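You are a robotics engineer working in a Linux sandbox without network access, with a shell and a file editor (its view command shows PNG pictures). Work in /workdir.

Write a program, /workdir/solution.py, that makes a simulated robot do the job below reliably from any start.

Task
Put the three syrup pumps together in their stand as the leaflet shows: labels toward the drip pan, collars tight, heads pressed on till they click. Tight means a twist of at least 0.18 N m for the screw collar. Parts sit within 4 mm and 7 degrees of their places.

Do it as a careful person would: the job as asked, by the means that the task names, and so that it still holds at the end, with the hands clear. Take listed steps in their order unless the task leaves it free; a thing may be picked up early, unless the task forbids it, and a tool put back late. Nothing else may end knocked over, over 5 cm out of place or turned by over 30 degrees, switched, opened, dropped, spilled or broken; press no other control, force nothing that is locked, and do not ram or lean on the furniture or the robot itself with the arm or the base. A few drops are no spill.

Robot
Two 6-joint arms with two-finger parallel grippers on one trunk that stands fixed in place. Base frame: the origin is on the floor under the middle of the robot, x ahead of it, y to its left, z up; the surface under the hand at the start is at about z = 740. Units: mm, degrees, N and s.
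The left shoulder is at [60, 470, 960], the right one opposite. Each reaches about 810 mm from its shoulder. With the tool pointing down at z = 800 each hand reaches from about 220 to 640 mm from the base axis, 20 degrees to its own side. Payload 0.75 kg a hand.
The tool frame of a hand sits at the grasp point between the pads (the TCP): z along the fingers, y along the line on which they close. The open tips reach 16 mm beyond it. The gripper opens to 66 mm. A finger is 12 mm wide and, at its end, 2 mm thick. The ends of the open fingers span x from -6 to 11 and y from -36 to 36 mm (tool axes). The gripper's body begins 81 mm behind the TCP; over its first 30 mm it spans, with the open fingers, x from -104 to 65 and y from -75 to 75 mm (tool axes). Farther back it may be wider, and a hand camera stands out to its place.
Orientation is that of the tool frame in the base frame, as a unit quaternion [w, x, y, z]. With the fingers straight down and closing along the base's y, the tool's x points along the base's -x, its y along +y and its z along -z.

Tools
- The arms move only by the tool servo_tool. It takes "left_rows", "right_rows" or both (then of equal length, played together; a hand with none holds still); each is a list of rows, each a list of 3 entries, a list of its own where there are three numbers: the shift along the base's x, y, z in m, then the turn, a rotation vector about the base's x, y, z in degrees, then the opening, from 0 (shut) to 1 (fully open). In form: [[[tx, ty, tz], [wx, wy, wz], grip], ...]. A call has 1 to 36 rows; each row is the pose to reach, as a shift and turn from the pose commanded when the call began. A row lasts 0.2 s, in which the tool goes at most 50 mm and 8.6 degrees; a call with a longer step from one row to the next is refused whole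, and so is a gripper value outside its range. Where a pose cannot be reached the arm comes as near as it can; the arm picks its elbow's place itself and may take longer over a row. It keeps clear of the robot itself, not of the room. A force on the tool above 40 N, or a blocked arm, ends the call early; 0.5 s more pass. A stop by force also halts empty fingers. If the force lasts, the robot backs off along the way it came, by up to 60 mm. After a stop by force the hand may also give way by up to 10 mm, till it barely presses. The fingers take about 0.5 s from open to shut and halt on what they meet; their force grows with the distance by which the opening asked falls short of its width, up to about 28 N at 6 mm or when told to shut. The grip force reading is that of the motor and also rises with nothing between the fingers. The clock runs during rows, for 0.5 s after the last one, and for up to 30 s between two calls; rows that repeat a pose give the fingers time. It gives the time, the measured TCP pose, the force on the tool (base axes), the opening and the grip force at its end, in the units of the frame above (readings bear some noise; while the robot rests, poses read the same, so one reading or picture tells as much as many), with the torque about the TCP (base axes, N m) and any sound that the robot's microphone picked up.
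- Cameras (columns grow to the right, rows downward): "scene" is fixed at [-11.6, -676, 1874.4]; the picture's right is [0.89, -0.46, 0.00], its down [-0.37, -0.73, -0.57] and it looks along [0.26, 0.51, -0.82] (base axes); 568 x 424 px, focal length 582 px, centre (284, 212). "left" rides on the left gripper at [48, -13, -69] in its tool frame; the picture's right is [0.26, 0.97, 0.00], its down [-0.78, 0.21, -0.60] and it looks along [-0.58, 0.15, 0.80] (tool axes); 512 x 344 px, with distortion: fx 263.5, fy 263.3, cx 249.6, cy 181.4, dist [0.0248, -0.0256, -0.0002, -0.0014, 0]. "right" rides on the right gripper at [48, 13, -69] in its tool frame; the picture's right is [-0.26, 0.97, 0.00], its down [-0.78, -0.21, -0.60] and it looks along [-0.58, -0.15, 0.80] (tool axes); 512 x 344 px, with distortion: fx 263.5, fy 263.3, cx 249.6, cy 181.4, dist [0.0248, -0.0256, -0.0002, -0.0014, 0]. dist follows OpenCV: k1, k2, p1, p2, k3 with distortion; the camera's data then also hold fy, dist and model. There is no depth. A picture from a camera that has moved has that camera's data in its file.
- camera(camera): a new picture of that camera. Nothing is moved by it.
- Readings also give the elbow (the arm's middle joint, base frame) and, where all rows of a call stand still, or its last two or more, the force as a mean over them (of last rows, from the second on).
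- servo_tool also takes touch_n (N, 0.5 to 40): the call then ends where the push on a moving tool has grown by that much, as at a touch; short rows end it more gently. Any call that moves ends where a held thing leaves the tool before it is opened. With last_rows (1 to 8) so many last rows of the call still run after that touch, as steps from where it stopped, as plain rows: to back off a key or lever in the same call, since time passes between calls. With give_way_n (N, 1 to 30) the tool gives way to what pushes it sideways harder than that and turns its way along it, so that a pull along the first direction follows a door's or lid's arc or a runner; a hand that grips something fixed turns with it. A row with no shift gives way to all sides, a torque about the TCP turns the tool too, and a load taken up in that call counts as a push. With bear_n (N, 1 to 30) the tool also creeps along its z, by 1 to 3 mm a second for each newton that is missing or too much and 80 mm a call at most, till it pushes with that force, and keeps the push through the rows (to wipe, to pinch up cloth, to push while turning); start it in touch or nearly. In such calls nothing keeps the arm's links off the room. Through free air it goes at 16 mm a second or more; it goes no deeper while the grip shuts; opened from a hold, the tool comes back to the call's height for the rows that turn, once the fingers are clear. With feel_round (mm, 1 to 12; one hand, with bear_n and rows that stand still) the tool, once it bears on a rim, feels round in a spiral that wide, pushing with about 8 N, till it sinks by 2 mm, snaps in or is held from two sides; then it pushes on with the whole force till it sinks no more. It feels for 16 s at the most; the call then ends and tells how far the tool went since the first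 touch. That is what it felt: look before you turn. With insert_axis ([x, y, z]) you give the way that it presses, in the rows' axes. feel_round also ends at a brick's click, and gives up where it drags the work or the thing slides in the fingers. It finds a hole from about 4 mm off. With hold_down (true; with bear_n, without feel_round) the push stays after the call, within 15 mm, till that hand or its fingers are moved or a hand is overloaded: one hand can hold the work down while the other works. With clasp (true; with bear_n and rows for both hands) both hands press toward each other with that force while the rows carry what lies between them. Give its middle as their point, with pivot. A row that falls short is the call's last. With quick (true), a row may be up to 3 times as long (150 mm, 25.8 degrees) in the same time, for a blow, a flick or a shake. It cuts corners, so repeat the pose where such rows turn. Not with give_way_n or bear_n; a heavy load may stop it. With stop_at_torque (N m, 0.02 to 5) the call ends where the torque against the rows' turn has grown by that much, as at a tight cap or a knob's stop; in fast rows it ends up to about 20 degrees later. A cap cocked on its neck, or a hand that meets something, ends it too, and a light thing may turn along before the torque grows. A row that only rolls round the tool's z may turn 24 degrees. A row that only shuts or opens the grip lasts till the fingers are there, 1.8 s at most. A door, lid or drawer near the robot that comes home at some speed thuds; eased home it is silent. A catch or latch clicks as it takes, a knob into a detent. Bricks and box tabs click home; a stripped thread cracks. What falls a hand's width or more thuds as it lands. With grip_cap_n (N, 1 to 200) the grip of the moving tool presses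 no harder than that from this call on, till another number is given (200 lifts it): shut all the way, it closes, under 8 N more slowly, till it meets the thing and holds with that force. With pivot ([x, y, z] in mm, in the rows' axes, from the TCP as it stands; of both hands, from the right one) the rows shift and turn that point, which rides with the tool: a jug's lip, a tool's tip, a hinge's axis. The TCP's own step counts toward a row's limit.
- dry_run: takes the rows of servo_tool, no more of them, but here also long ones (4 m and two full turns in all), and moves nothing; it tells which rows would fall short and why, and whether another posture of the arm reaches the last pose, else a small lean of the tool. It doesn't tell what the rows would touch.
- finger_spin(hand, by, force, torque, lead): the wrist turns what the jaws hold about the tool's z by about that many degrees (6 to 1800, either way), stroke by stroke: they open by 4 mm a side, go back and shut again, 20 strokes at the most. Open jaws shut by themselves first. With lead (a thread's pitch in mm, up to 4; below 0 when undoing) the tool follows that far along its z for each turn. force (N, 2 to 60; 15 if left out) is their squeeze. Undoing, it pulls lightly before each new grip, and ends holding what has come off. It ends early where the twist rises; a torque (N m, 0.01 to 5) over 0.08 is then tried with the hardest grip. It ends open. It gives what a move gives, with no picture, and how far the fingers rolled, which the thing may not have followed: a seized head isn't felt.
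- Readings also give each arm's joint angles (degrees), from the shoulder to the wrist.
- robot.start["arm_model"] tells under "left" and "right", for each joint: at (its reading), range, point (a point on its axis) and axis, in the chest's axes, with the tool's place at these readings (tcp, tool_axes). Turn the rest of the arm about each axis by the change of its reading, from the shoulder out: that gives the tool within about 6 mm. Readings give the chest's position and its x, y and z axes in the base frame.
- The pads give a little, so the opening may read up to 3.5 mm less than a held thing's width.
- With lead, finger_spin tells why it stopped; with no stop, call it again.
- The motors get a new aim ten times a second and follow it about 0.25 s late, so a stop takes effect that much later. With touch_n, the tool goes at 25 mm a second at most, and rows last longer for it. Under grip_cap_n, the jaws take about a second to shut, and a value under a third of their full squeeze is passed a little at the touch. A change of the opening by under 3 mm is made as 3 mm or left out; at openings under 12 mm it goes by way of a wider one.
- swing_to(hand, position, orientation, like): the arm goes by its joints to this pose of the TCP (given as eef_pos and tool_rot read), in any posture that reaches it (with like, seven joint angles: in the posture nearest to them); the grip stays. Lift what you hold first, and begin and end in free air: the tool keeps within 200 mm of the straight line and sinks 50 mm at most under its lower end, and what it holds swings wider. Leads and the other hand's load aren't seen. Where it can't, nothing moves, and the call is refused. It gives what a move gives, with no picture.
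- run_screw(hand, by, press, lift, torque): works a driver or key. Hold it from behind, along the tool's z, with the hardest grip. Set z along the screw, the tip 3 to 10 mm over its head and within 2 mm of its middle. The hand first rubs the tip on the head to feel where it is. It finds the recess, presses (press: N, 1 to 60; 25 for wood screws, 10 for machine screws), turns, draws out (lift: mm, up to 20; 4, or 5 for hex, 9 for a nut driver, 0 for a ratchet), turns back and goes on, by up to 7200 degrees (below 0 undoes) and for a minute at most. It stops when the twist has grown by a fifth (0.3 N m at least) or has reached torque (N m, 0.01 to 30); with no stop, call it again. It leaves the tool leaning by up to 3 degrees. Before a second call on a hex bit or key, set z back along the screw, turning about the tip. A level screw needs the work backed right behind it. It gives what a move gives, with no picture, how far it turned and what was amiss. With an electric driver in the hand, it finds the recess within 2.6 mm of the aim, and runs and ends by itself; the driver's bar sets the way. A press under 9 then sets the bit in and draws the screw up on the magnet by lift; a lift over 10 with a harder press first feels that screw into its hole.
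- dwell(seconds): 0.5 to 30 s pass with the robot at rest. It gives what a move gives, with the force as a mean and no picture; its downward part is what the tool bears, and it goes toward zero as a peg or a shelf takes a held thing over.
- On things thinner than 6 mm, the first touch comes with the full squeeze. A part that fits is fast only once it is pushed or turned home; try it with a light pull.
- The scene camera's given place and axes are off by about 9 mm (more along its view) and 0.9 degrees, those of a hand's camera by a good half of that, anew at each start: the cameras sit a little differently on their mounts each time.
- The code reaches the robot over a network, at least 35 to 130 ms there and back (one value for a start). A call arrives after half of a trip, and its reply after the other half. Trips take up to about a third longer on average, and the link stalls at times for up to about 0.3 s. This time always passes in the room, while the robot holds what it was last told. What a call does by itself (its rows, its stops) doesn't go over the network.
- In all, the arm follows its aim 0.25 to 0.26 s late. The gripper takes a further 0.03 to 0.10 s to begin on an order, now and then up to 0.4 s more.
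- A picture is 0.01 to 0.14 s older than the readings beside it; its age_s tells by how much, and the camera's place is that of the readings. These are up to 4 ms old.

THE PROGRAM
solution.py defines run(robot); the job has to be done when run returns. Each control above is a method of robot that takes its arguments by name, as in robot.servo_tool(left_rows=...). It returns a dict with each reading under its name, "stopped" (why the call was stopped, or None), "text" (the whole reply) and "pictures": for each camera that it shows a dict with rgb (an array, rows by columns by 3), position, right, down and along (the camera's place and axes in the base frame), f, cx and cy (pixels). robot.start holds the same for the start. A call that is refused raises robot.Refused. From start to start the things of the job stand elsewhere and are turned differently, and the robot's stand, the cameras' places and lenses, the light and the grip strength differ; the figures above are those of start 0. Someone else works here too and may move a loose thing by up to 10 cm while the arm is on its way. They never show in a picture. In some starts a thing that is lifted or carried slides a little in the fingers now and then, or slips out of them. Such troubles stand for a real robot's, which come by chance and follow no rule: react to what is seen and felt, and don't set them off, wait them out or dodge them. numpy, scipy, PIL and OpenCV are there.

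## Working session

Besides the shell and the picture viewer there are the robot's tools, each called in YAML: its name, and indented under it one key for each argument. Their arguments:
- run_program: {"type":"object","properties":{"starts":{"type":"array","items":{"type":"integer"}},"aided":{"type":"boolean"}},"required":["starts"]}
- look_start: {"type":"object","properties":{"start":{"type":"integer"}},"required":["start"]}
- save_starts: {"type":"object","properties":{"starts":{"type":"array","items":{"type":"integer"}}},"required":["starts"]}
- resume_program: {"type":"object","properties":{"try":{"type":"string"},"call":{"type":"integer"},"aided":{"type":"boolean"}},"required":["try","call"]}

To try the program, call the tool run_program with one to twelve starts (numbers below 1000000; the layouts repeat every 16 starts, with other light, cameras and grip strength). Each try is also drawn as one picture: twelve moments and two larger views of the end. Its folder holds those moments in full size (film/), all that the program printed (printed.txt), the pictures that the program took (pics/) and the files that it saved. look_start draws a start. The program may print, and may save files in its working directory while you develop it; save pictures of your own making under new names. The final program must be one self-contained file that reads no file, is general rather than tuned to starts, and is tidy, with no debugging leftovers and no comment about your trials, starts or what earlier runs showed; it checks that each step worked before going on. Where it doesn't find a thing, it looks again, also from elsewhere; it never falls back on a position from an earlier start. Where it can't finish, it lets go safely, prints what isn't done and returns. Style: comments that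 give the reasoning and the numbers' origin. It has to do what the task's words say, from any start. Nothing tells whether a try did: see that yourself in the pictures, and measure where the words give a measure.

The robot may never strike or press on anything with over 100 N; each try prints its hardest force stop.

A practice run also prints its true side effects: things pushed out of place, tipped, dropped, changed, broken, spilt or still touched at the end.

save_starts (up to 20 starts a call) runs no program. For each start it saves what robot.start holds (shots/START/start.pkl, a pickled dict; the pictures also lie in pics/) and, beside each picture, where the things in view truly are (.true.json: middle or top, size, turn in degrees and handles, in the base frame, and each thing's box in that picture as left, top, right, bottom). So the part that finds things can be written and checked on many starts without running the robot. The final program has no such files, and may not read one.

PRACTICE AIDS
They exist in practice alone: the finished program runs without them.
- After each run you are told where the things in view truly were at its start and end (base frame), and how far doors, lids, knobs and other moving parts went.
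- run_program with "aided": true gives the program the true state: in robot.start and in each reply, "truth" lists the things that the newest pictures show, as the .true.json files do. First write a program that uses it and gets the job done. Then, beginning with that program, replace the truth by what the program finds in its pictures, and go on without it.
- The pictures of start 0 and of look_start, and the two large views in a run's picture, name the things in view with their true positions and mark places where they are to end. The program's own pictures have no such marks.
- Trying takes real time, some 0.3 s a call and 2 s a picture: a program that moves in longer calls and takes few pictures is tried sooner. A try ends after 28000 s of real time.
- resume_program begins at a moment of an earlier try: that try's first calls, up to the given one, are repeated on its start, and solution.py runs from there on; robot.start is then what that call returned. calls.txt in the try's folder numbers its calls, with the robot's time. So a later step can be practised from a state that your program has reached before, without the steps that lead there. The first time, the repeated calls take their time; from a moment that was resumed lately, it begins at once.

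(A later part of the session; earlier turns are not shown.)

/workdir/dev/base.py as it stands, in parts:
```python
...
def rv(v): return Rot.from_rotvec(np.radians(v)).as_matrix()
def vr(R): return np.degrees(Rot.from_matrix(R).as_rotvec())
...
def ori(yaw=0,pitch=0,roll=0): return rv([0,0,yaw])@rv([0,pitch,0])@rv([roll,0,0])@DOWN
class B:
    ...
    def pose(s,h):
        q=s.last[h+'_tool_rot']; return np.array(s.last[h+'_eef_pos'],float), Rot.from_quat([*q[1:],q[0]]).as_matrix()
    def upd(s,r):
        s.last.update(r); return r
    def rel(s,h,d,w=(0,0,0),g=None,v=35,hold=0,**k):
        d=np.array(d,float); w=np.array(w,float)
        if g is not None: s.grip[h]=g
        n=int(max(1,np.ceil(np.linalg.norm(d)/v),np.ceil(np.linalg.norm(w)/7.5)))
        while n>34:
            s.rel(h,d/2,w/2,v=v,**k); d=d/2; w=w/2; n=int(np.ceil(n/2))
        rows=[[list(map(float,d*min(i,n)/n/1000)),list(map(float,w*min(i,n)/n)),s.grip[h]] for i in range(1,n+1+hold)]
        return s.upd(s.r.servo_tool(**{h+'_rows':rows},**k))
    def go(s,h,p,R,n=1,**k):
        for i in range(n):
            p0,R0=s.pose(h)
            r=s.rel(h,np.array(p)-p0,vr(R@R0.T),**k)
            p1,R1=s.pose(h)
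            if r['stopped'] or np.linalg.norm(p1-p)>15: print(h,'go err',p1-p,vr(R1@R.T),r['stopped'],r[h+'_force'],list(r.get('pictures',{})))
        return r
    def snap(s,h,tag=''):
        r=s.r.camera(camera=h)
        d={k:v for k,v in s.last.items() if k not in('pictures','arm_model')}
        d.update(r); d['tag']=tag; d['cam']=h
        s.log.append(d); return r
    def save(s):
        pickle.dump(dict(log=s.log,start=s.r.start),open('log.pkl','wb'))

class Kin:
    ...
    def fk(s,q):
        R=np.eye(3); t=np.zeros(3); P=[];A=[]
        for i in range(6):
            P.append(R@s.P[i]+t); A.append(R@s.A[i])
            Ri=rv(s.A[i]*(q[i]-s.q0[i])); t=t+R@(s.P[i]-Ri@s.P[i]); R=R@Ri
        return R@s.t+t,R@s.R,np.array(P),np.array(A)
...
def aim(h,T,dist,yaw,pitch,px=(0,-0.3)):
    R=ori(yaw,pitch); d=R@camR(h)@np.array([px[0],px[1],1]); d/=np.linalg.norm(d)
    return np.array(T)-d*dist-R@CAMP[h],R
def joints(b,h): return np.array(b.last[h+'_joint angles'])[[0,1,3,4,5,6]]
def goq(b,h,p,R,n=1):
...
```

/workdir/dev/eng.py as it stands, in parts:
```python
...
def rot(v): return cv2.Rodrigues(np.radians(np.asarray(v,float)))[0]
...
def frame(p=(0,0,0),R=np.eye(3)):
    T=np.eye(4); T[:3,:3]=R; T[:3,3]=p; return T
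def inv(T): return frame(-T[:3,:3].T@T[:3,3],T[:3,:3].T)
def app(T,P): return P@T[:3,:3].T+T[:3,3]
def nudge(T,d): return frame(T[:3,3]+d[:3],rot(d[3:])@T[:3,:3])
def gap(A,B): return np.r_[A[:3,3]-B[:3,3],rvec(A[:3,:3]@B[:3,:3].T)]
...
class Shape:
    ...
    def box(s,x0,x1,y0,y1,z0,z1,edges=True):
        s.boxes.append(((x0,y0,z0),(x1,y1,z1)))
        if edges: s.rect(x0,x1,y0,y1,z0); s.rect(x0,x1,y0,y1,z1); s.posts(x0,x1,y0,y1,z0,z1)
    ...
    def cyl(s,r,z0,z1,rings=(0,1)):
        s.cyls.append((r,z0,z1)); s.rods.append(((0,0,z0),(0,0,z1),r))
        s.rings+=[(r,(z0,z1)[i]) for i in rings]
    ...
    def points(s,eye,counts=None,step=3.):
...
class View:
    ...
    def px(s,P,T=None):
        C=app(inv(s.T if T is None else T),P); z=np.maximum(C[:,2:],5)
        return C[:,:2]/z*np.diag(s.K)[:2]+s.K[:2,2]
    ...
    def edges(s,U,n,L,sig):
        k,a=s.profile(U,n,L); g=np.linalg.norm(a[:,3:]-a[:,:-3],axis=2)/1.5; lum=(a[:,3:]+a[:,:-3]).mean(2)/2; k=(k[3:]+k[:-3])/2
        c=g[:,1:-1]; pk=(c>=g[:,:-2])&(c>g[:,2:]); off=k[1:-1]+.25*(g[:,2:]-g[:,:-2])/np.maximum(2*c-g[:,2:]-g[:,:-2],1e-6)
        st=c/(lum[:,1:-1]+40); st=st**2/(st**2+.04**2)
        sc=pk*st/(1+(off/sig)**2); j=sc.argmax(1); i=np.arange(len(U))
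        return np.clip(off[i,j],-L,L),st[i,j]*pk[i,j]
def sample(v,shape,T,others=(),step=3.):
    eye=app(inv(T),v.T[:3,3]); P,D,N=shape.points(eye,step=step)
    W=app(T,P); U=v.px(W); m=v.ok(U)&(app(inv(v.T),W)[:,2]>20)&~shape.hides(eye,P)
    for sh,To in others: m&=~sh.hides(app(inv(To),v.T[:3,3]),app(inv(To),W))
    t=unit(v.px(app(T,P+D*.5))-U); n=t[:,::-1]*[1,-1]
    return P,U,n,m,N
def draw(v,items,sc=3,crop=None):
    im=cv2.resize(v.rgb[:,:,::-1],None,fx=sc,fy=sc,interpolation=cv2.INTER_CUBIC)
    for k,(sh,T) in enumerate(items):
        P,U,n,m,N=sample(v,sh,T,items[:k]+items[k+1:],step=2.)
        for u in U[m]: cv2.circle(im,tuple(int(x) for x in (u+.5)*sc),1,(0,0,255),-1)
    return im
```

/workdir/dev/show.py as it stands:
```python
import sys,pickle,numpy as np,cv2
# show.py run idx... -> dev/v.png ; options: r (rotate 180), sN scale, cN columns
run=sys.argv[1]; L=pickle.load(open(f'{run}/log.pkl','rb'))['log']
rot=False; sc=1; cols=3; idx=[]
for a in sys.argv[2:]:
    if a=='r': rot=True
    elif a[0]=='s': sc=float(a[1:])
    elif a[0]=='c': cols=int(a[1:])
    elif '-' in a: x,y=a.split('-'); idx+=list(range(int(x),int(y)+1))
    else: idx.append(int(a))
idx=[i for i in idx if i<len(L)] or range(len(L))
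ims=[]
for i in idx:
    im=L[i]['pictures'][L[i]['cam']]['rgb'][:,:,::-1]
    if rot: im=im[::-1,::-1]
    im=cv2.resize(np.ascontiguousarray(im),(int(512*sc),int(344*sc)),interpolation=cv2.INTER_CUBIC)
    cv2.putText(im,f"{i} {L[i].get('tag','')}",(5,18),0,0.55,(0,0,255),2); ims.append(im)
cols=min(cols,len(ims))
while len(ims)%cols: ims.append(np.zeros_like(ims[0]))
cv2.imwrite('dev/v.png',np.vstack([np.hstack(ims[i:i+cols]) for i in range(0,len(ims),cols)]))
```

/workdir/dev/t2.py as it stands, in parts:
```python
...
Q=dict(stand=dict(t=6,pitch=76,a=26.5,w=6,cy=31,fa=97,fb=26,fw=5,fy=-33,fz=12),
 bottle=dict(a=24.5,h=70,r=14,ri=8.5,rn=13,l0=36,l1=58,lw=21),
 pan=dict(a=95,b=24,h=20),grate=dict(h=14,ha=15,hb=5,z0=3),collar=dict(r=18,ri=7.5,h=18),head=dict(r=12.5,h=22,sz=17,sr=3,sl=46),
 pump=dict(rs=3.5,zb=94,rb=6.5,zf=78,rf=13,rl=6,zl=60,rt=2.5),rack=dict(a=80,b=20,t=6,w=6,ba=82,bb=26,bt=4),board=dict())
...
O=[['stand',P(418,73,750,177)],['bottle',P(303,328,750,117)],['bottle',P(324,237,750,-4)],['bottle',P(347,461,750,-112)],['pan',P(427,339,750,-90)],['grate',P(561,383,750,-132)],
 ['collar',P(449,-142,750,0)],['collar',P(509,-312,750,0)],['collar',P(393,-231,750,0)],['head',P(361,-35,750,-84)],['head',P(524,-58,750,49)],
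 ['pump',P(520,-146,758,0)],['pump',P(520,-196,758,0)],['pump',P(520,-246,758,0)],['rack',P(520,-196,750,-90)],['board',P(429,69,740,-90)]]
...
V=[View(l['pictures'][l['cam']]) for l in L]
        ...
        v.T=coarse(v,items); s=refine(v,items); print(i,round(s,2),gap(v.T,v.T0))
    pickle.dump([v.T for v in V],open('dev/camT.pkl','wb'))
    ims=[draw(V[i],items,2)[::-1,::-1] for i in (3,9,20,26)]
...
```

View /workdir/dev/v.png

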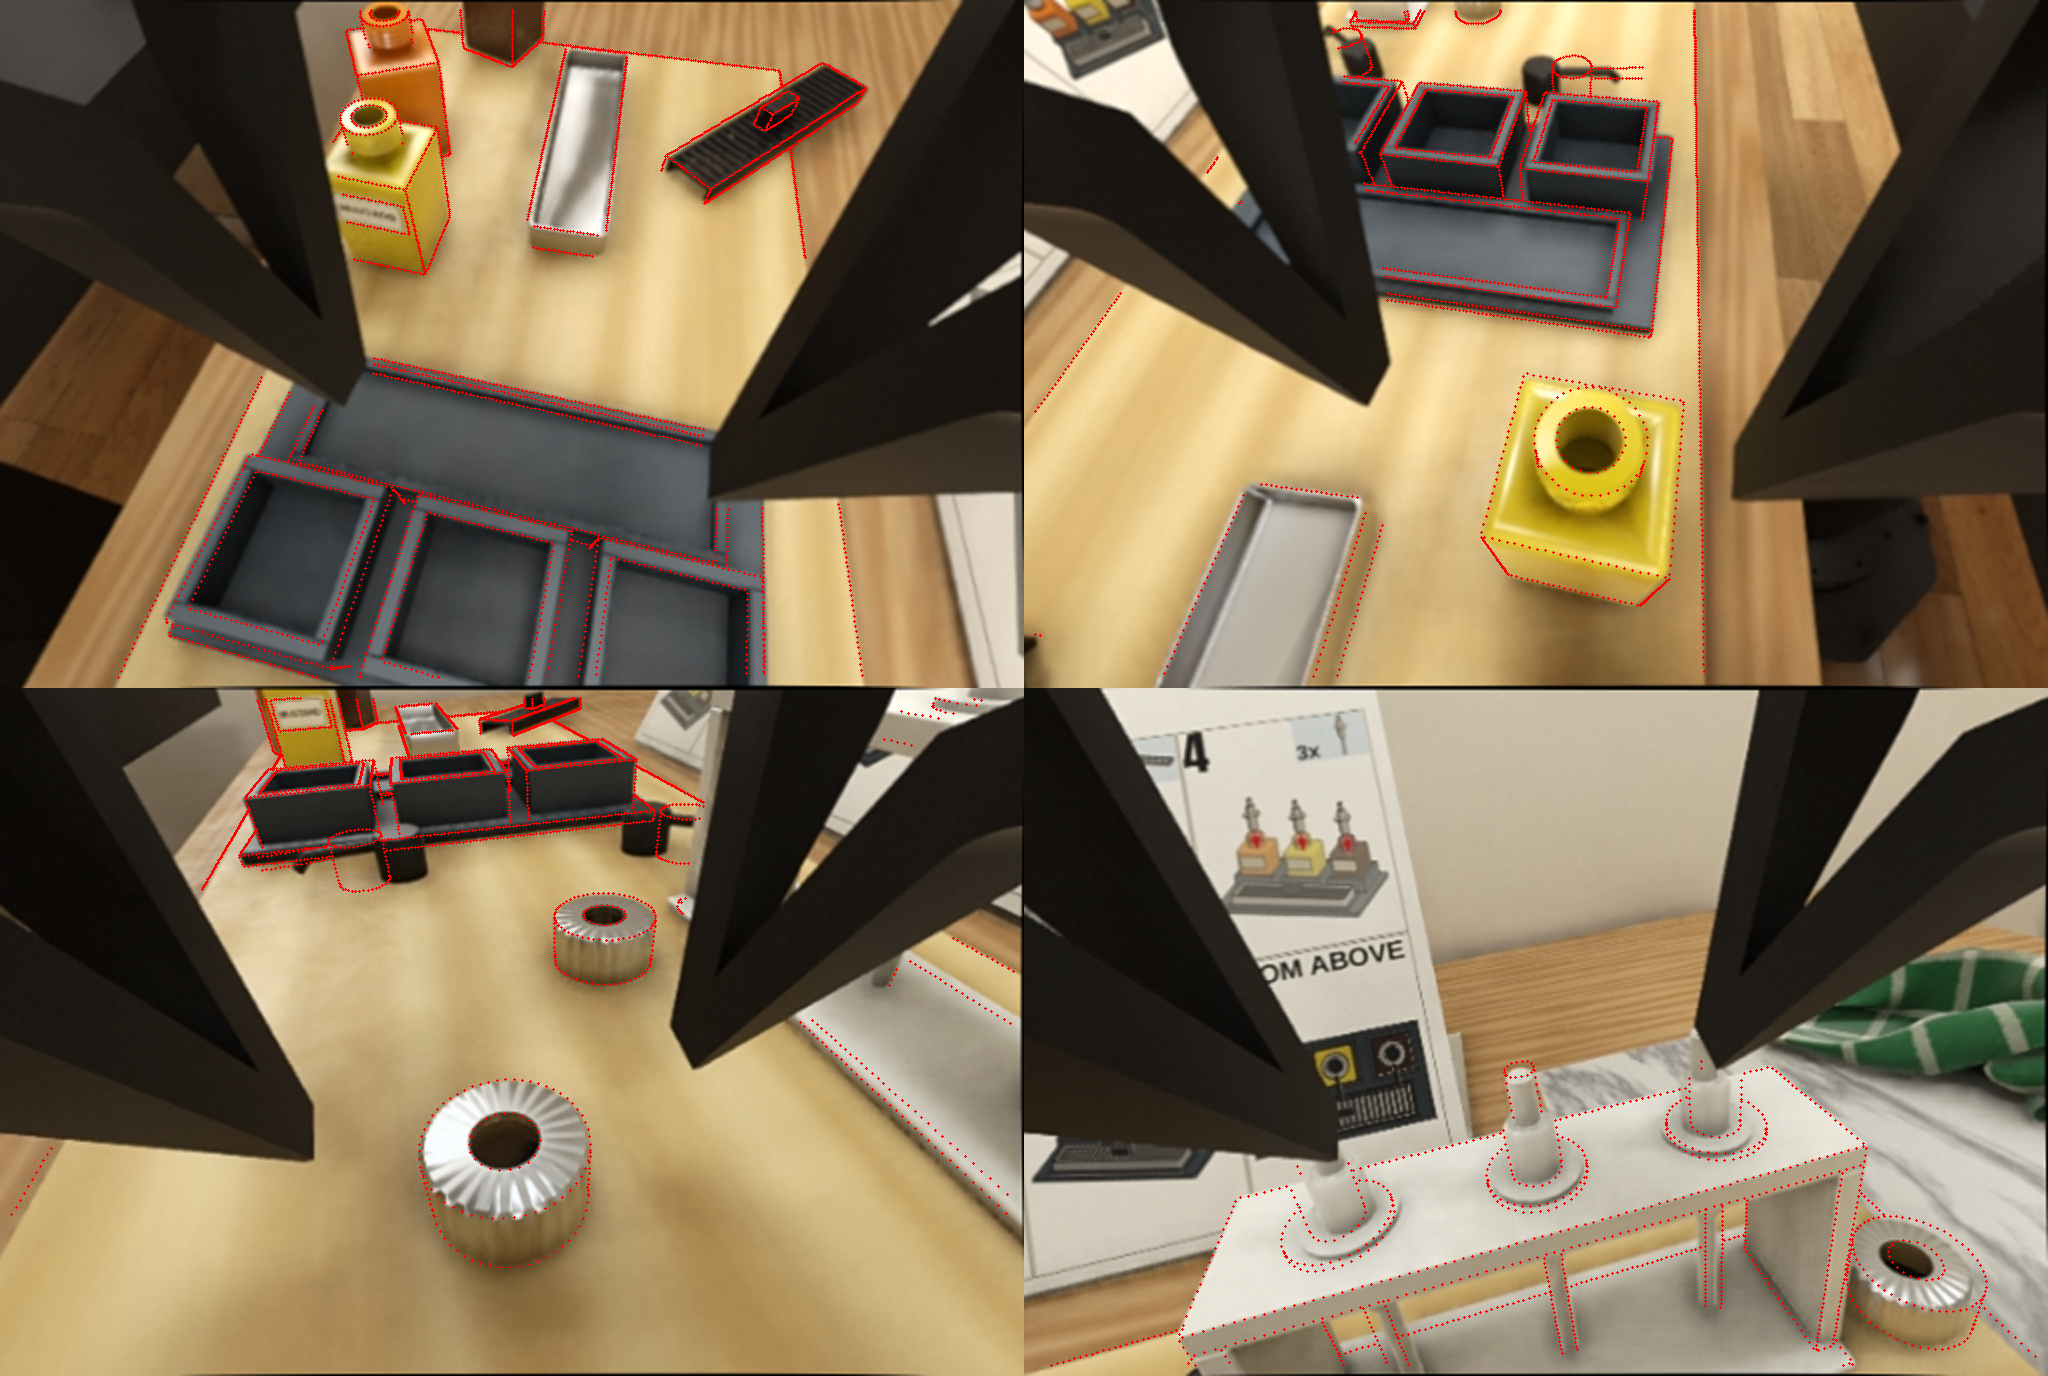

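```bash
cd /workdir; cat > dev/t3.py <<'E'
import sys; sys.path.insert(0,'dev')
from t2 import *
for o in O:
    if o[0]=='head': o[1][:3,3]+=o[1][:3,:3]@[0,20,0]
Q['pump'].update(zf=76,zb=92,z0=74); Q['rack'].update(bb=30,top=82)
import t2
mk0=make
def make(k,q):
    s=mk0(k,q)
    if k=='pump':
        s=Shape(); s.cyl(q['rs'],q['zb'],107.3,(1,)); s.cyl(q['rb'],q['zf'],q['zb']-1,(0,)); s.cyl(q['rf'],q['z0'],q['zf']); s.cyl(q['rl'],q['zl'],q['z0'],()); s.cyl(q['rt'],0,q['zl']-8,())
    if k=='rack':
        s=Shape(); a,b,h=q['a'],q['b'],q['top']; s.box(-a,a,-b,b,h-q['t'],h); s.box(-q['ba'],q['ba'],-q['bb'],q['bb'],0,q['bt'])
        s.box(-a,-a+q['w'],-b,b,q['bt'],h-q['t']); s.box(a-q['w'],a,-b,b,q['bt'],h-q['t'])
    return s
Q['rack']['top']=84; Q['pump'].update(z0=75.5,zf=77.5)
for v,T in zip(V,pickle.load(open('dev/camT.pkl','rb'))): v.T=T
use=list(range(29))
keys=[(k,p) for k in Q for p in Q[k]]; O0=[o[1].copy() for o in O]
nq=len(keys); no=3*len(O); N=nq+no+6*len(V)
for sig in (4,3,3,2,2,1.5,1.5,1,1,1,.8,.8):
    H=np.zeros((N,N)); g=np.zeros(N); sh={k:make(k,Q[k]) for k in Q}
    dsh={(k,p):make(k,{**Q[k],p:Q[k][p]+.05}) for k,p in keys}
    items=[(sh[k],T) for k,T in O]; tot=[]
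    for i in use:
        v=V[i]
        for j,(k,T) in enumerate(O):
            Pm,U,n,m,cnt=sample(v,sh[k],T,items[:j]+items[j+1:],step=2.)
            if m.sum()<5: continue
            U=U[m]; n=n[m]; W=app(T,Pm[m]); r,w=v.edges(U,n,int(2*sig+2),sig); w=w/(1+(r/(sig*.6))**2); tot+=list(np.abs(r)<.7)
            dist=np.linalg.norm(W-v.T[:3,3],axis=1); w=w*np.minimum(1,250/dist)**2*(0.2 if k=='board' else 1)
            eye=app(inv(T),v.T[:3,3]); cols=[];idx=[]
            for a,(kk,p) in enumerate(keys):
                if kk==k: cols.append(((v.px(app(T,dsh[kk,p].points(eye,cnt)[0][m]))-U)*n).sum(1)/.05); idx.append(a)
            for a,e in enumerate(np.eye(6)[[0,1,5]]): cols.append(((v.px(app(nudge(T,e*.01),Pm[m]))-U)*n).sum(1)/.01); idx.append(nq+3*j+a)
            for a,e in enumerate(np.eye(6)): cols.append(((v.px(W,nudge(v.T,e*.01))-U)*n).sum(1)/.01); idx.append(nq+no+6*i+a)
            J=np.array(cols).T; H[np.ix_(idx,idx)]+=J.T@(J*w[:,None]); g[idx]+=J.T@(w*r)
    H[np.arange(nq),np.arange(nq)]+=.5
    for j in range(len(O)):
        s=slice(nq+3*j,nq+3*j+3); H[s,s]+=np.eye(3)*40; g[s]-=40*gap(O[j][1],O0[j])[[0,1,5]]
    H[nq+no:,nq+no:]+=np.eye(6*len(V))*.05
    d=np.linalg.solve(H,g)
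    for a,(k,p) in enumerate(keys): Q[k][p]+=d[a]
    for j in range(len(O)): e=d[nq+3*j:nq+3*j+3]; O[j][1]=nudge(O[j][1],np.r_[e[:2],0,0,0,e[2]])
    for i in use: V[i].T=nudge(V[i].T,d[nq+no+6*i:nq+no+6*i+6])
    print(sig,np.mean(tot))
for k in Q: print(k,{p:round(float(x),2) for p,x in Q[k].items()})
print([(o[0],gap(o[1],T)[[0,1,5]]) for o,T in zip(O,O0)])
pickle.dump([v.T for v in V],open('dev/camT2.pkl','wb'))
items=[(make(k,Q[k]),T) for k,T in O]
ims=[draw(V[i],items,3)[::-1,::-1][y*3-300:y*3+300,x*3-400:x*3+400] for i,x,y in ((22,240,170),(11,200,240),(28,260,240),(26,260,240))]
cv2.imwrite('dev/v.png',np.vstack([np.hstack(ims[:2]),np.hstack(ims[2:])]))
E
time python3 dev/t3.py
```

```text
4 0.4771558470597004
3 0.5603404638257186
3 0.6243700470239991
2 0.6598750187097739
2 0.6754129499618242
1.5 0.6941272886438563
1.5 0.7045017098648927
1 0.7120581730949436
1 0.7148532374371622
1 0.7179937659393596
0.8 0.7218962906888721
0.8 0.7234583839611178
stand {'t': 7.22, 'pitch': 78.11, 'a': 25.99, 'w': 5.78, 'cy': 30.1, 'fa': 98.27, 'fb': 28.0, 'fw': 4.5, 'fy': -33.22, 'fz': 9.52}
bottle {'a': 23.86, 'h': 69.1, 'r': 13.12, 'ri': 8.13, 'rn': 13.23, 'l0': 37.45, 'l1': 59.14, 'lw': 20.33}
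pan {'a': 94.83, 'b': 23.45, 'h': 19.1}
grate {'h': 10.7, 'ha': 14.61, 'hb': 4.84, 'z0': 3.0}
collar {'r': 17.85, 'ri': 7.44, 'h': 18.02}
head {'r': 11.87, 'h': 21.57, 'sz': 17.25, 'sr': 2.82, 'sl': 46.0}
pump {'rs': 3.46, 'zb': 92.0, 'rb': 6.66, 'zf': 76.8, 'rf': 13.3, 'rl': 7.24, 'zl': 60.0, 'rt': 2.69, 'z0': 76.76}
rack {'a': 84.75, 'b': 21.93, 't': 7.53, 'w': 7.46, 'ba': 84.71, 'bb': 29.72, 'bt': 4.27, 'top': 84.02}
board {}
[('stand', array([-0.28,  0.48,  0.26])), ('bottle', array([ 0.11,  0.07, -0.  ])), ('bottle', array([-0.15,  0.23, -0.19])), ('bottle', array([-0.09, -0.  ,  0.  ])), ('pan', array([-0.13,  0.07,  0.22])), ('grate', array([0.27, 0.12, 0.06])), ('collar', array([-0.07, -0.25,  0.  ])), ('collar', array([-0.33, -0.15, -0.  ])), ('collar', array([ 0.21,  0.02, -0.  ])), ('head', array([ 0.14,  0.02, -0.04])), ('head', array([ 0.27, -0.3 , -0.08])), ('pump', array([-0.1 , -0.04, -0.  ])), ('pump', array([ 0.07, -0.  , -0.  ])), ('pump', array([ 0.21, -0.06,  0.  ])), ('rack', array([ 0.1 , -0.06,  0.24])), ('board', array([-0.24, -0.15,  0.19]))]
real	0m26.242s
user	0m26.361s
sys	0m0.084s
```

View /workdir/dev/v.png

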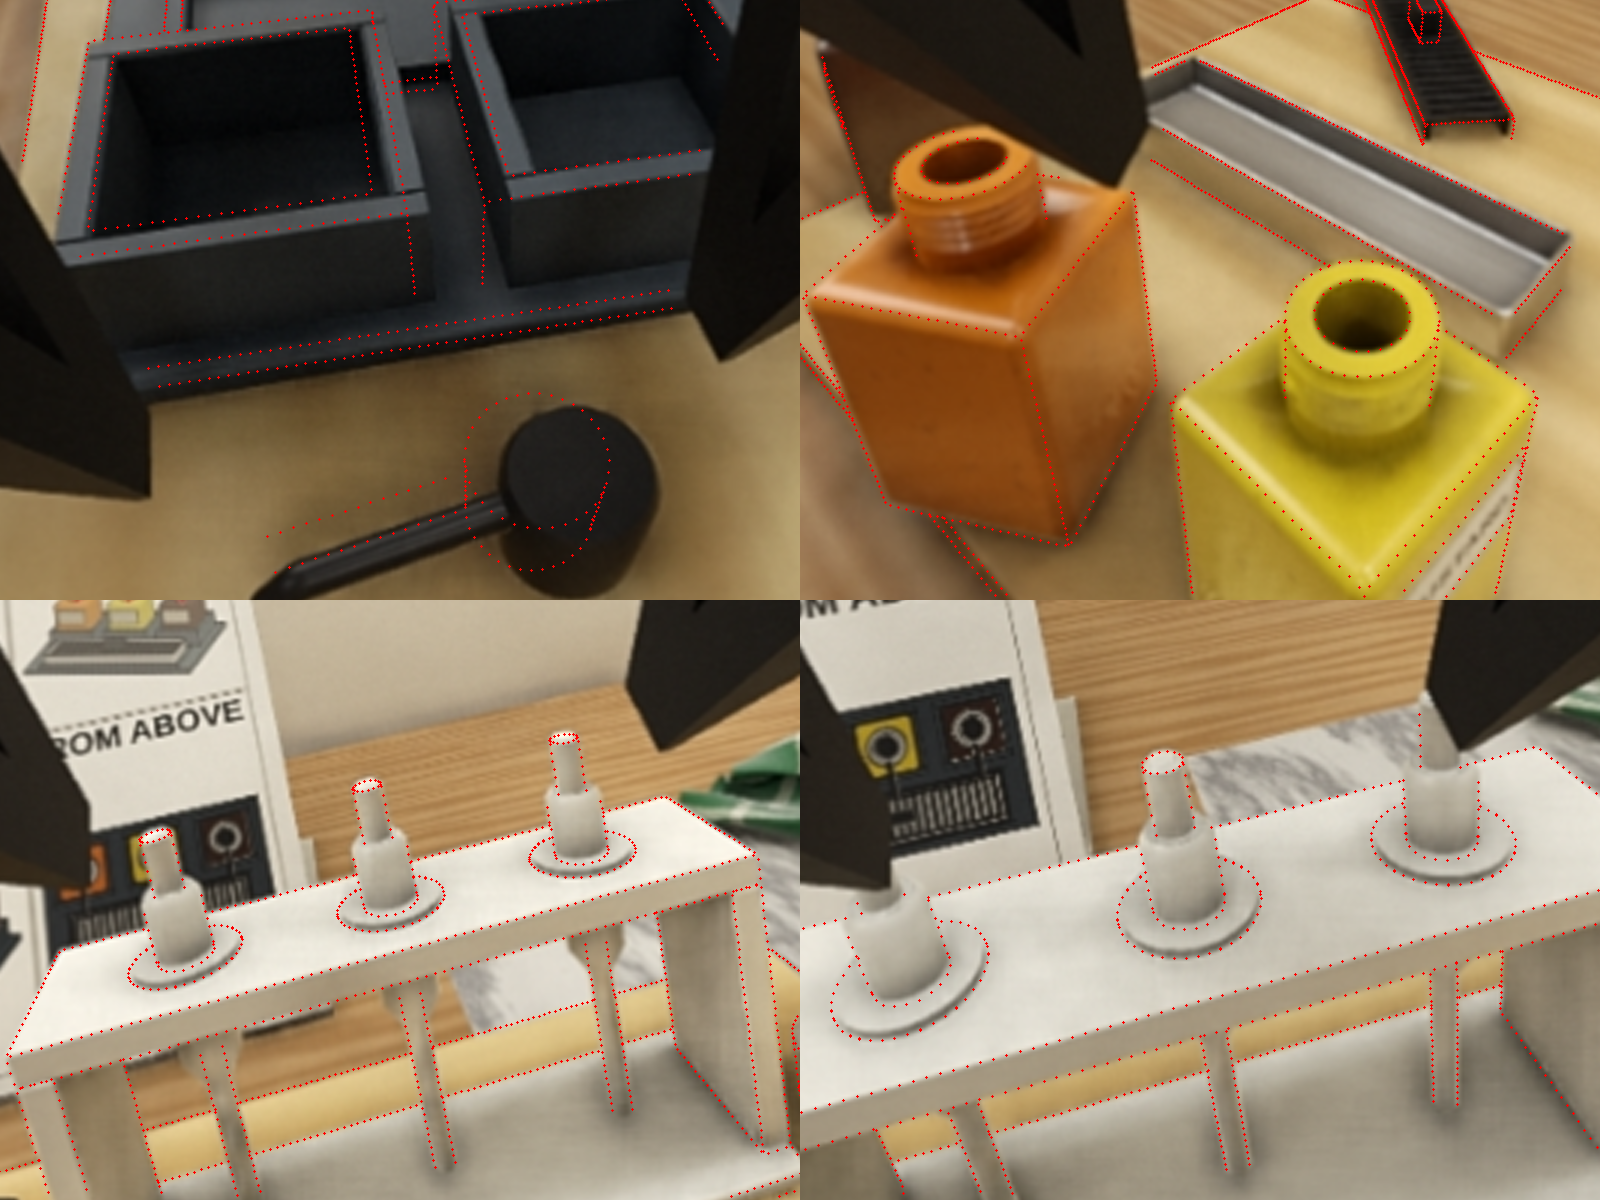

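```bash
cd /workdir; cat > dev/t4.py <<'E'
import sys; sys.path.insert(0,'dev')
from eng import *
from base import Kin
from scipy.optimize import least_squares
D=pickle.load(open('runs/004_start0/log.pkl','rb')); L=D['log']; st=D['start']
TT=pickle.load(open('dev/camT2.pkl','rb'))
for h,use in(('left',range(19)),('right',[19,20,21,23,24,25,26,27,28])):
    k=Kin(st['arm_model'][h],np.array(st['chest position']))
    data=[]
    for i in use:
        q=np.array(L[i][h+'_joint angles'])[[0,1,3,4,5,6]]; t,R,P,A=k.fk(q); v=View(L[i]['pictures'][h])
        print(i,q,t-L[i][h+'_eef_pos'],np.array(L[i][h+'_force']),np.array(L[i][h+'_moment']))
        data.append((q,t,R,P,A,v.T0,TT[i]))
    def pred(x,d,mode):
        q,t,R,P,A,T0,_=d; dq=x[:6].copy()
        if mode:
            tau=np.array([np.cross(t-P[j],[0,0,-1])@A[j] for j in range(6)])/400
            dq+=x[12:18]*tau
        M=np.eye(4)
        for j in range(6): Rj=rot(A[j]*dq[j]); M=M@frame(P[j]-Rj@P[j],Rj)
        return M@T0@frame(x[6:9],rot(x[9:12]))
    for mode in(0,1):
        f=lambda x: np.r_[np.concatenate([gap(d[-1],pred(x,d,mode))*[1,1,1,3,3,3] for d in data]),x[:6]*.2,x[6:9]*.1,x[9:12]*1,x[12:]*.3]
        r=least_squares(f,np.zeros(18),loss='soft_l1'); print(h,mode,r.x)
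        E=np.array([gap(d[-1],pred(r.x,d,mode)) for d in data]); print(E.std(0))
    print(E)
E
python3 dev/t4.py
```

```text
0 [ 46.   30.9  67.7  -0.2  81.3 -44.4] [0.09 0.07 0.2 ] [ 3.  -2.3  0.2] [-0.1  -0.05 -0.11]
1 [49.1 29.6 69.7  0.2 80.7 -0.7] [ 0.29 -0.13  0.47] [ 7.1 -8.2  0.4] [0.13 0.03 0.07]
2 [52.1 34.7 61.1  0.  84.3 52.1] [0.49 0.09 0.35] [-5.5  7.7 -2.3] [ 0.01 -0.02 -0.02]
3 [ 44.9  36.   60.3   7.4  77.4 133.8] [ 0.04  0.18 -0.2 ] [ 8.5 -8.8  0.4] [0.08 0.02 0.07]
4 [  43.9   39.5   53.6   -0.3   87.2 -106.4] [0.1  0.24 0.02] [ 6.2 -6.2  0.4] [-0.13 -0.01 -0.06]
5 [ 42.5  29.8  83.    8.4  61.1 -50.9] [-0.04 -0.35  0.26] [-4.2  3.1  0.6] [0.09 0.07 0.04]
6 [ 52.4  55.8  34.   -9.4 101.9 -38.7] [ 0.19  0.21 -0.19] [  8.4 -10.6  -0.2] [ 0.03  0.01 -0.09]
7 [ 50.3  41.2  35.6  -6.6 110.8 -42. ] [0.12 0.15 0.38] [-5.2  5.8 -4.3] [-0.05 -0.06 -0.01]
8 [49.5  8.3 92.8  0.  69.  -0.5] [ 0.25  0.31 -0.5 ] [ 3.1 -5.   1.2] [-0.02 -0.01  0.07]
9 [ 41.    7.  115.   -0.3  57.8 -48.7] [-0.06 -0.4   0.41] [ 1.9 -0.6  2.3] [-0.01  0.08 -0.06]
10 [ 41.8   7.4 114.7  -0.1  57.7 131.5] [0.5  0.33 0.39] [ 1.2 -1.8  2.3] [0.07 0.02 0.06]
11 [ 58.5   5.5 119.6 -24.5  56.9 102. ] [ 0.17 -0.49  0.56] [-1.   2.   1.1] [-0.03  0.02 -0.05]
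12 [ 21.3  -2.9 130.8  32.4  47.2 -90.2] [0.1  0.15 0.19] [-1.   0.1  1.8] [-0.03 -0.08  0.12]
13 [17.9 22.1 97.9  3.5 69.5 17.1] [-0.06  0.4  -0.03] [ 0.8 -0.2  2.5] [0.1  0.05 0.04]
14 [ 17.8  14.4 109.9  -0.4  55.7 -71.8] [0.2  0.17 0.29] [-1.3  0.9  0.9] [-0.03  0.08 -0.09]
15 [  18.5   17.7  104.6   -0.1   57.5 -162.1] [ 0.14 -0.17 -0.03] [ 2.7 -0.3  1.7] [-0.02  0.07 -0.05]
16 [ 12.3  45.4  60.9  -4.8  82.8 -28.3] [0.11 0.26 0.13] [-6.   1.7  1.1] [ 0.01 -0.09  0.05]
17 [10.8 36.8 75.9  0.  67.4 59.2] [ 0.14 -0.23  0.48] [-2.7  0.4  1.6] [-0.09 -0.01  0.12]
18 [  3.1  28.2 100.3  20.   38.4 -53.4] [-0.13  0.06  0.36] [-7.2  1.4  0.5] [-0.03 -0.09 -0.04]
left 0 [ 1.4   1.21 -1.13 -4.83  1.49 -2.78  1.11  6.63 -0.76 -0.02 -0.19 -0.07  0.    0.    0.    0.    0.    0.  ]
[1.88 1.82 2.03 0.6  0.41 0.19]
left 1 [ 1.39  2.19 -1.08 -4.85  1.25 -2.79  1.11  7.58 -2.29 -0.03 -0.21 -0.08  0.   -0.67  0.06 -1.65 -1.31  0.  ]
[1.77 1.8  1.72 0.59 0.47 0.21]
[[ 2.02 -0.02  0.49  0.25  0.22 -0.07]
 [ 1.13 -0.65  0.21  0.26  0.23 -0.05]
 [ 0.47 -2.15  0.05  0.63  0.09 -0.07]
 [ 1.11 -1.79  0.06  0.14 -0.04 -0.07]
 [ 2.74 -0.72 -0.4   0.11  0.24 -0.08]
 [ 1.35  0.24  0.37  0.31  0.06 -0.06]
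 [ 2.35 -0.67  0.29  0.26  0.33  0.08]
 [ 2.75 -1.32 -0.41  0.27  0.54 -0.16]
 [-0.06  0.04 -0.5   0.33  0.05  0.07]
 [-0.56  1.09 -0.51 -0.16 -0.24  0.02]
 [-0.6  -1.63 -1.47  0.17 -0.48  0.14]
 [ 1.59  0.71 -1.87  0.08 -0.24  0.49]
 [-0.75 -1.89 -0.95  0.09 -0.69 -0.15]
 [-4.02 -6.19  1.94  0.81 -1.06  0.6 ]
 [-2.46  0.31  0.29 -0.39 -0.84  0.2 ]
 [-0.47 -3.41  0.59  0.23 -0.26 -0.26]
 [-1.17 -0.13  2.72 -0.82 -0.97  0.17]
 [ 1.67  2.48  6.23 -2.03  0.18 -0.06]
 [-1.41 -1.57 -0.29 -0.28 -0.86  0.01]]
19 [32.1 31.9 94.7  6.2 61.9 28.3] [ 0.54 -0.17 -0.02] [0.2 1.1 1.9] [-0.05 -0.05 -0.06]
20 [ 28.3  22.5 113.5  21.2  38.8 -78. ] [ 0.54 -0.25  0.1 ] [-2.  -1.6  0.6] [0.03 0.06 0.02]
21 [ 48.4  17.7 128.5 -59.8  25.6 101.6] [0.26 0.13 0.01] [-2.6 -3.1  1.8] [-0.03 -0.03 -0.05]
23 [ 47.4  32.3  97.1  29.8  35.7 -64.7] [0.21 0.23 0.52] [-4.8 -3.4  2.1] [ 0.03  0.02 -0.07]
24 [55.2 44.4 68.2  0.  67.3 54.9] [ 0.33 -0.01 -0.06] [-0.4 -0.9  1.1] [ 0.05 -0.04 -0.05]
25 [30.9 39.5 58.7 -0.1 81.6 30.6] [0.33 0.61 0.09] [0.7 0.1 1.9] [ 0.    0.1  -0.01]
26 [ 40.5  20.6  98.9 -29.8  40.8  59.9] [0.08 0.33 0.1 ] [-1.6 -1.6  2.5] [-0.04 -0.03  0.06]
27 [ 29.8  38.5  57.6   0.1  84.5 -60.2] [ 0.05  0.09 -0.09] [7.8 3.4 0.5] [-0.01  0.11  0.05]
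28 [ 51.5  11.9 117.1 -64.2  37.6 100. ] [-0.05 -0.03 -0.05] [-0.2  0.1  1.1] [ 0.02  0.07 -0.09]
right 0 [-0.45 -0.69  0.8   1.46 -1.15 -1.88 -3.37 -1.5   3.67  0.07 -0.08 -0.1   0.    0.    0.    0.    0.    0.  ]
[0.61 0.56 0.89 0.13 0.28 0.13]
right 1 [-0.46 -1.48  1.1   1.49 -1.15 -1.93 -3.39 -1.76  3.9   0.05 -0.09 -0.12 -0.    0.61 -0.39  0.51  0.63  0.  ]
[0.66 0.5  0.73 0.11 0.31 0.12]
[[ 1.68 -1.1   1.19  0.3   0.92  0.19]
 [ 0.08  0.29 -1.08 -0.   -0.08  0.08]
 [-0.37  0.22 -0.07  0.01  0.12  0.12]
 [-0.9   0.11 -0.22  0.11 -0.08  0.01]
 [-0.34 -0.11 -0.36  0.01  0.01 -0.03]
 [-0.2  -0.9  -0.75 -0.05 -0.13 -0.18]
 [-0.1   0.11 -0.16 -0.04 -0.12 -0.18]
 [-0.15 -0.12  1.12  0.17  0.01 -0.07]
 [ 0.12  0.43  0.46  0.03  0.06 -0.03]]
```

```bash
cd /workdir; cat dev/base.py > solution.py; cat >> solution.py <<'E'
def run(robot):
    b=B(robot); h='right'
    b.go('left',[330,400,1040],ori(0),1)
    p=np.array([420,-150,900.]); R=ori(0)
    b.go(h,p,R,3)
    def st(tag):
        p1,R1=b.pose(h); print(tag,p1-p,vr(R1@R.T),b.last[h+'_force'],b.last['time_s'])
    st('start')
    for ax in (0,2):
        out=[]
        for sg in (1,-1):
            for i in range(8):
                b.rel(h,np.eye(3)[ax]*2*sg); out.append(b.pose(h)[0]-p)
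        print('steps of 2 mm, axis',ax); print(np.array(out).T)
    for i in range(2): b.upd(robot.dwell(seconds=3)); st('dwell')
    k=Kin(robot.start['arm_model'][h],np.array(robot.start['chest position']))
    def dith(d,amp,n,rep=1):
        q=joints(b,h); t,R0,P,A=k.fk(q); rows=[]
        J=np.vstack([np.cross(A,t-P).T*np.pi/180,A.T])
        for i in range(n):
            e=J@(np.array([1,1,-1,1,1,1.])*amp*(1-i/n)*(-1)**i)
            rows+=[[list((d+e[:3])/1000),list(e[3:]),1.]]*rep
        rows+=[[list(np.array(d)/1000.),[0,0,0],1.]]
        b.upd(robot.servo_tool(right_rows=rows))
    for amp,n,rep in((1,10,1),(1,10,2),(2,16,1)):
        print('dither',amp,n,rep)
        for d in ([0,0,0],[2,0,0],[0,2,0],[0,0,2],[-2,-2,-2]):
            dith(np.array(d,float),amp,n,rep); st(str(d))
    # fingers against the board
    b.go(h,[380,-200,880],ori(0,10),1)
    for g in (1,.8,.6,.4,.2,0):
        b.rel(h,[0,0,0],g=g,hold=3); b.snap(h,str(b.last[h+'_gripper_width']))
    b.rel(h,[0,0,0],g=1)
    # the right hand seen from the left one
    b.go(h,[400,-60,900],ori(0),2)
    b.go('left',[330,160,900],ori(-90,-40),2); b.snap('left')
    b.go(h,[400,-60,900],ori(90),2); b.snap('left')
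    b.go(h,[400,-60,900],ori(45),2); b.snap('left')
    b.save()
E
```

```text
(no output)
```

run_program:
  starts: [0]
  aided: true

```text
start 0: the program ran to its end; ended at 120 s after 78 calls; force stops 0; side effects: none; picture: runs/005_start0/film.png
truly, at the start (base frame, mm): pump stand middle [418.0, 73.0, 767.0], turned 177.0 degrees; honey bottle middle [303.0, 328.0, 795.0], turned 117.0 degrees; pump middle [520.0, -146.0, 812.0], turned -90.0 degrees; mustard bottle middle [324.0, 237.0, 795.0], turned -4.0 degrees; pump middle [520.0, -196.0, 812.0], turned -90.0 degrees; molasses bottle middle [347.0, 461.0, 795.0], turned -112.0 degrees; pump middle [520.0, -246.0, 812.0], turned -90.0 degrees; drip pan middle [427.0, 339.0, 760.0], turned -90.0 degrees; drip grate middle [561.0, 383.0, 764.0], turned -132.0 degrees; screw collar middle [449.0, -142.0, 759.0], turned -172.0 degrees; pump head middle [361.0, -35.0, 761.0], turned -84.0 degrees; screw collar middle [509.0, -312.0, 759.0], turned -90.0 degrees; pump head middle [524.0, -58.0, 761.0], turned 49.0 degrees; screw collar middle [393.0, -231.0, 759.0], turned 144.0 degrees; pump head middle [298.0, -360.0, 752.0], turned 2.0 degrees; maple work board middle [429.0, 69.0, 745.0], turned -90.0 degrees
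truly, at the end (base frame, mm): pump stand middle [418.0, 73.0, 767.0], turned 177.0 degrees; honey bottle middle [303.0, 328.0, 795.0], turned 117.0 degrees; pump middle [520.0, -146.0, 812.0], turned -90.0 degrees; mustard bottle middle [324.0, 237.0, 795.0], turned -4.0 degrees; pump middle [520.0, -196.0, 812.0], turned -90.0 degrees; molasses bottle middle [347.0, 461.0, 795.0], turned -112.0 degrees; pump middle [520.0, -246.0, 812.0], turned -90.0 degrees; drip pan middle [427.0, 339.0, 760.0], turned -90.0 degrees; drip grate middle [561.0, 383.0, 764.0], turned -132.0 degrees; screw collar middle [449.0, -142.0, 759.0], turned -172.0 degrees; pump head middle [361.0, -35.0, 761.0], turned -84.0 degrees; screw collar middle [509.0, -312.0, 759.0], turned -90.0 degrees; pump head middle [524.0, -58.0, 761.0], turned 49.0 degrees; screw collar middle [393.0, -231.0, 759.0], turned 144.0 degrees; pump head middle [298.0, -360.0, 752.0], turned 2.0 degrees; maple work board middle [429.0, 69.0, 745.0], turned -90.0 degrees
start [ 0.4  1.1 -0.5] [ 0.    0.23 -0.11] [-4.8, -4.4, -0.5] 5.3
steps of 2 mm, axis 0
[[ 2.   4.3  7.   8.3 10.6 13.  15.1 16.9 17.1 17.1 16.7 14.6 11.9 10.3  7.9  6.3]
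 [ 1.   0.9  0.7  1.7  2.   0.8  0.9  1.5  1.5  1.4  1.1 -0.1 -1.  -1.5 -1.5 -2.2]
 [ 0.8 -0.1  0.1  0.5 -0.3  0.1 -0.2 -0.2 -0.2 -0.5 -1.3 -4.5 -8.  -8.2 -7.3 -6.9]]
steps of 2 mm, axis 2
[[ 5.8  5.   4.1  3.9  3.2  3.5  3.   3.1  3.5  4.3  4.9  5.7  6.4  6.5  6.8  7.2]
 [-2.4 -2.3 -3.1 -3.4 -3.7 -3.2 -3.4 -3.4 -3.  -2.2 -1.4 -0.9 -0.1  0.   0.3  0.4]
 [-6.8 -5.6 -5.6 -4.  -1.8 -0.3  2.1  3.8  4.1  4.3  4.2  4.4  4.5  3.3  3.   2.4]]
dwell [6.8 0.3 1.9] [ 0.23 -0.11  0.  ] [1.4, 0.3, 1.4] 34.0
dwell [6.3 0.3 1.3] [0.23 0.   0.  ] [1.4, -0.9, 1.5] 37.6
dither 1 10 1
[0, 0, 0] [ 4.4  1.7 -2.1] [-0.11  0.11  0.  ] [4.6, 4.5, 1.0] 40.4
[2, 0, 0] [ 6.2 -0.4 -1.2] [-0.11  0.11  0.11] [-0.7, 0.2, 0.6] 43.1
[0, 2, 0] [ 5.9  1.  -2.3] [-0.23  0.11  0.  ] [-1.6, -2.8, -0.6] 45.9
[0, 0, 2] [ 6.5  1.2 -0.6] [-0.34  0.    0.23] [2.3, 0.9, -0.7] 48.7
[-2, -2, -2] [ 4.2 -0.4 -5. ] [-0.34  0.46  0.  ] [1.2, 1.3, -1.2] 51.5
dither 1 10 2
[0, 0, 0] [ 2.9 -0.6 -4.3] [-0.57  0.34 -0.11] [-1.9, -1.3, -1.5] 56.2
[2, 0, 0] [ 5.  -1.4 -4.2] [-0.57  0.46  0.  ] [-2.3, -2.4, -1.6] 61.0
[0, 2, 0] [ 5.6  2.4 -3. ] [-0.23  0.11  0.11] [3.1, 2.8, 0.3] 65.8
[0, 0, 2] [ 5.9  1.5 -1.8] [-0.34  0.34  0.  ] [-2.7, -2.3, -1.5] 70.6
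[-2, -2, -2] [ 4.3  1.  -4.3] [-0.23  0.    0.  ] [2.2, 1.3, -0.4] 75.4
dither 2 16 1
[0, 0, 0] [ 3.3  0.6 -4.5] [-0.46  0.34  0.11] [0.3, -0.4, -1.1] 79.5
[2, 0, 0] [ 6.2  0.4 -3. ] [-0.46  0.34  0.11] [1.0, 1.0, -0.4] 83.4
[0, 2, 0] [ 6.2  0.8 -5.1] [-0.46  0.34  0.23] [-0.1, 0.5, -1.0] 87.4
[0, 0, 2] [ 4.3  2.3 -1.4] [-0.23  0.46 -0.11] [-3.1, -2.3, -1.1] 91.4
[-2, -2, -2] [ 4.   0.9 -4. ] [-0.23  0.23  0.11] [2.5, 3.4, 0.4] 95.4
```

```bash
cd /workdir; python3 dev/show.py runs/005_start0 r
```

```text
(no output)
```

View /workdir/dev/v.png

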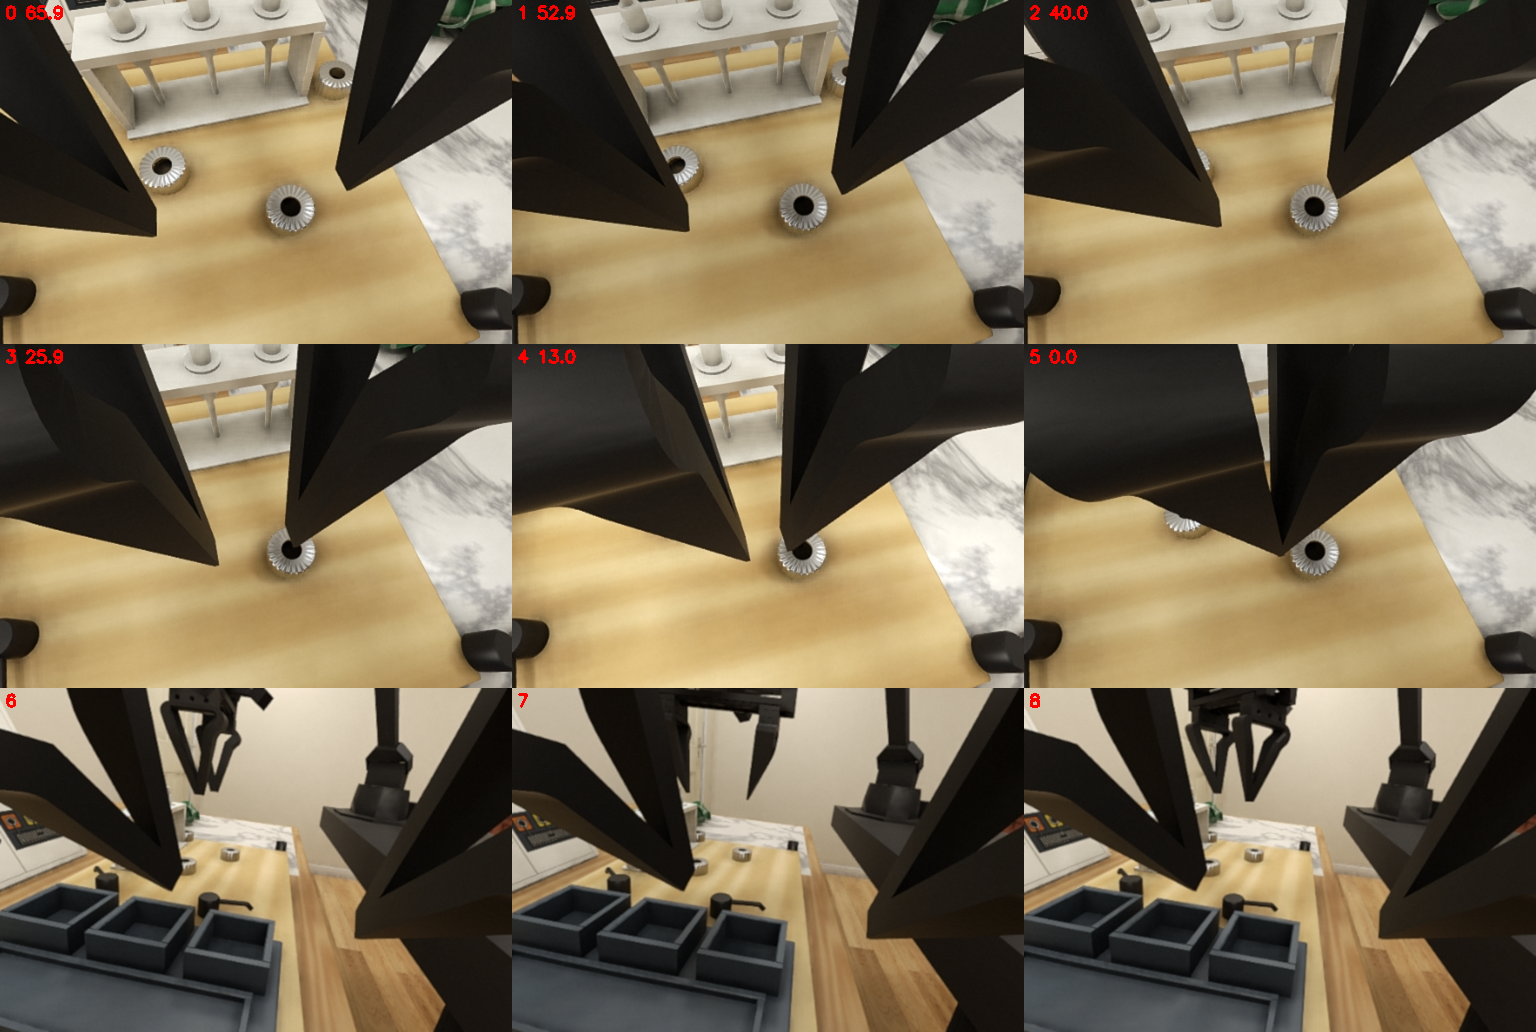

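```bash
cd /workdir; cat dev/base.py > solution.py; cat >> solution.py <<'E'
def run(robot):
    b=B(robot); rng=np.random.default_rng(1)
    cmd={h:list(b.pose(h)) for h in('left','right')}; moves=[]
    rel0=b.rel
    def rel(h,d,w=(0,0,0),**k):
        n=int(np.ceil(max(np.linalg.norm(d)/1000,np.linalg.norm(w)/200,1e-3)))
        for i in range(n):
            r=rel0(h,np.array(d)/n,np.array(w)/n,**k)
        cmd[h]=[cmd[h][0]+d,rv(w)@cmd[h][1]]
        moves.append((h,cmd[h],b.pose(h),joints(b,h),r[h+'_force'],r[h+'_moment'],len(b.log),r['stopped'])); return r
    b.rel=rel
    S=[t for t in robot.start['truth'] if t['name']=='pump stand'][0]['centre']
    b.go('right',[330,-400,1040],ori(0),1)
    for h,sg in(('left',1),('right',-1)):
        k=Kin(robot.start['arm_model'][h],np.array(robot.start['chest position']))
        n=0
        while n<22:
            T=np.array(S)+np.r_[rng.uniform(-70,40),sg*rng.uniform(-30,130),0]
            yaw=-sg*rng.uniform(-40,150)
            p,R=aim(h,T,rng.uniform(230,340),yaw,rng.uniform(-20,15))
            if p[2]<905 or np.linalg.norm(p-R[:,2]*200-k.P[1])>585 or p[0]>540 or p[0]<230: continue
            if goq(b,h,p,R): n+=1; b.snap(h,'rand')
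        p,R=aim(h,np.array(S)+[-40,sg*40,0],250,-sg*55,-15); goq(b,h,p,R)
        for j,stp in((0,.2),(1,.25)) if h=='right' else ():
            for s in [1]*6+[-1]*12:
                t,R0,P,A=k.fk(joints(b,h)); b.rel(h,np.cross(A[j],t-P[j])*np.radians(stp*s),A[j]*stp*s); b.snap(h,f'j{j}')
        goq(b,h,np.array([330,400*sg,1040.]),ori(0))
    b.save(); pickle.dump(moves,open('moves.pkl','wb'))
E
```

```text
(no output)
```

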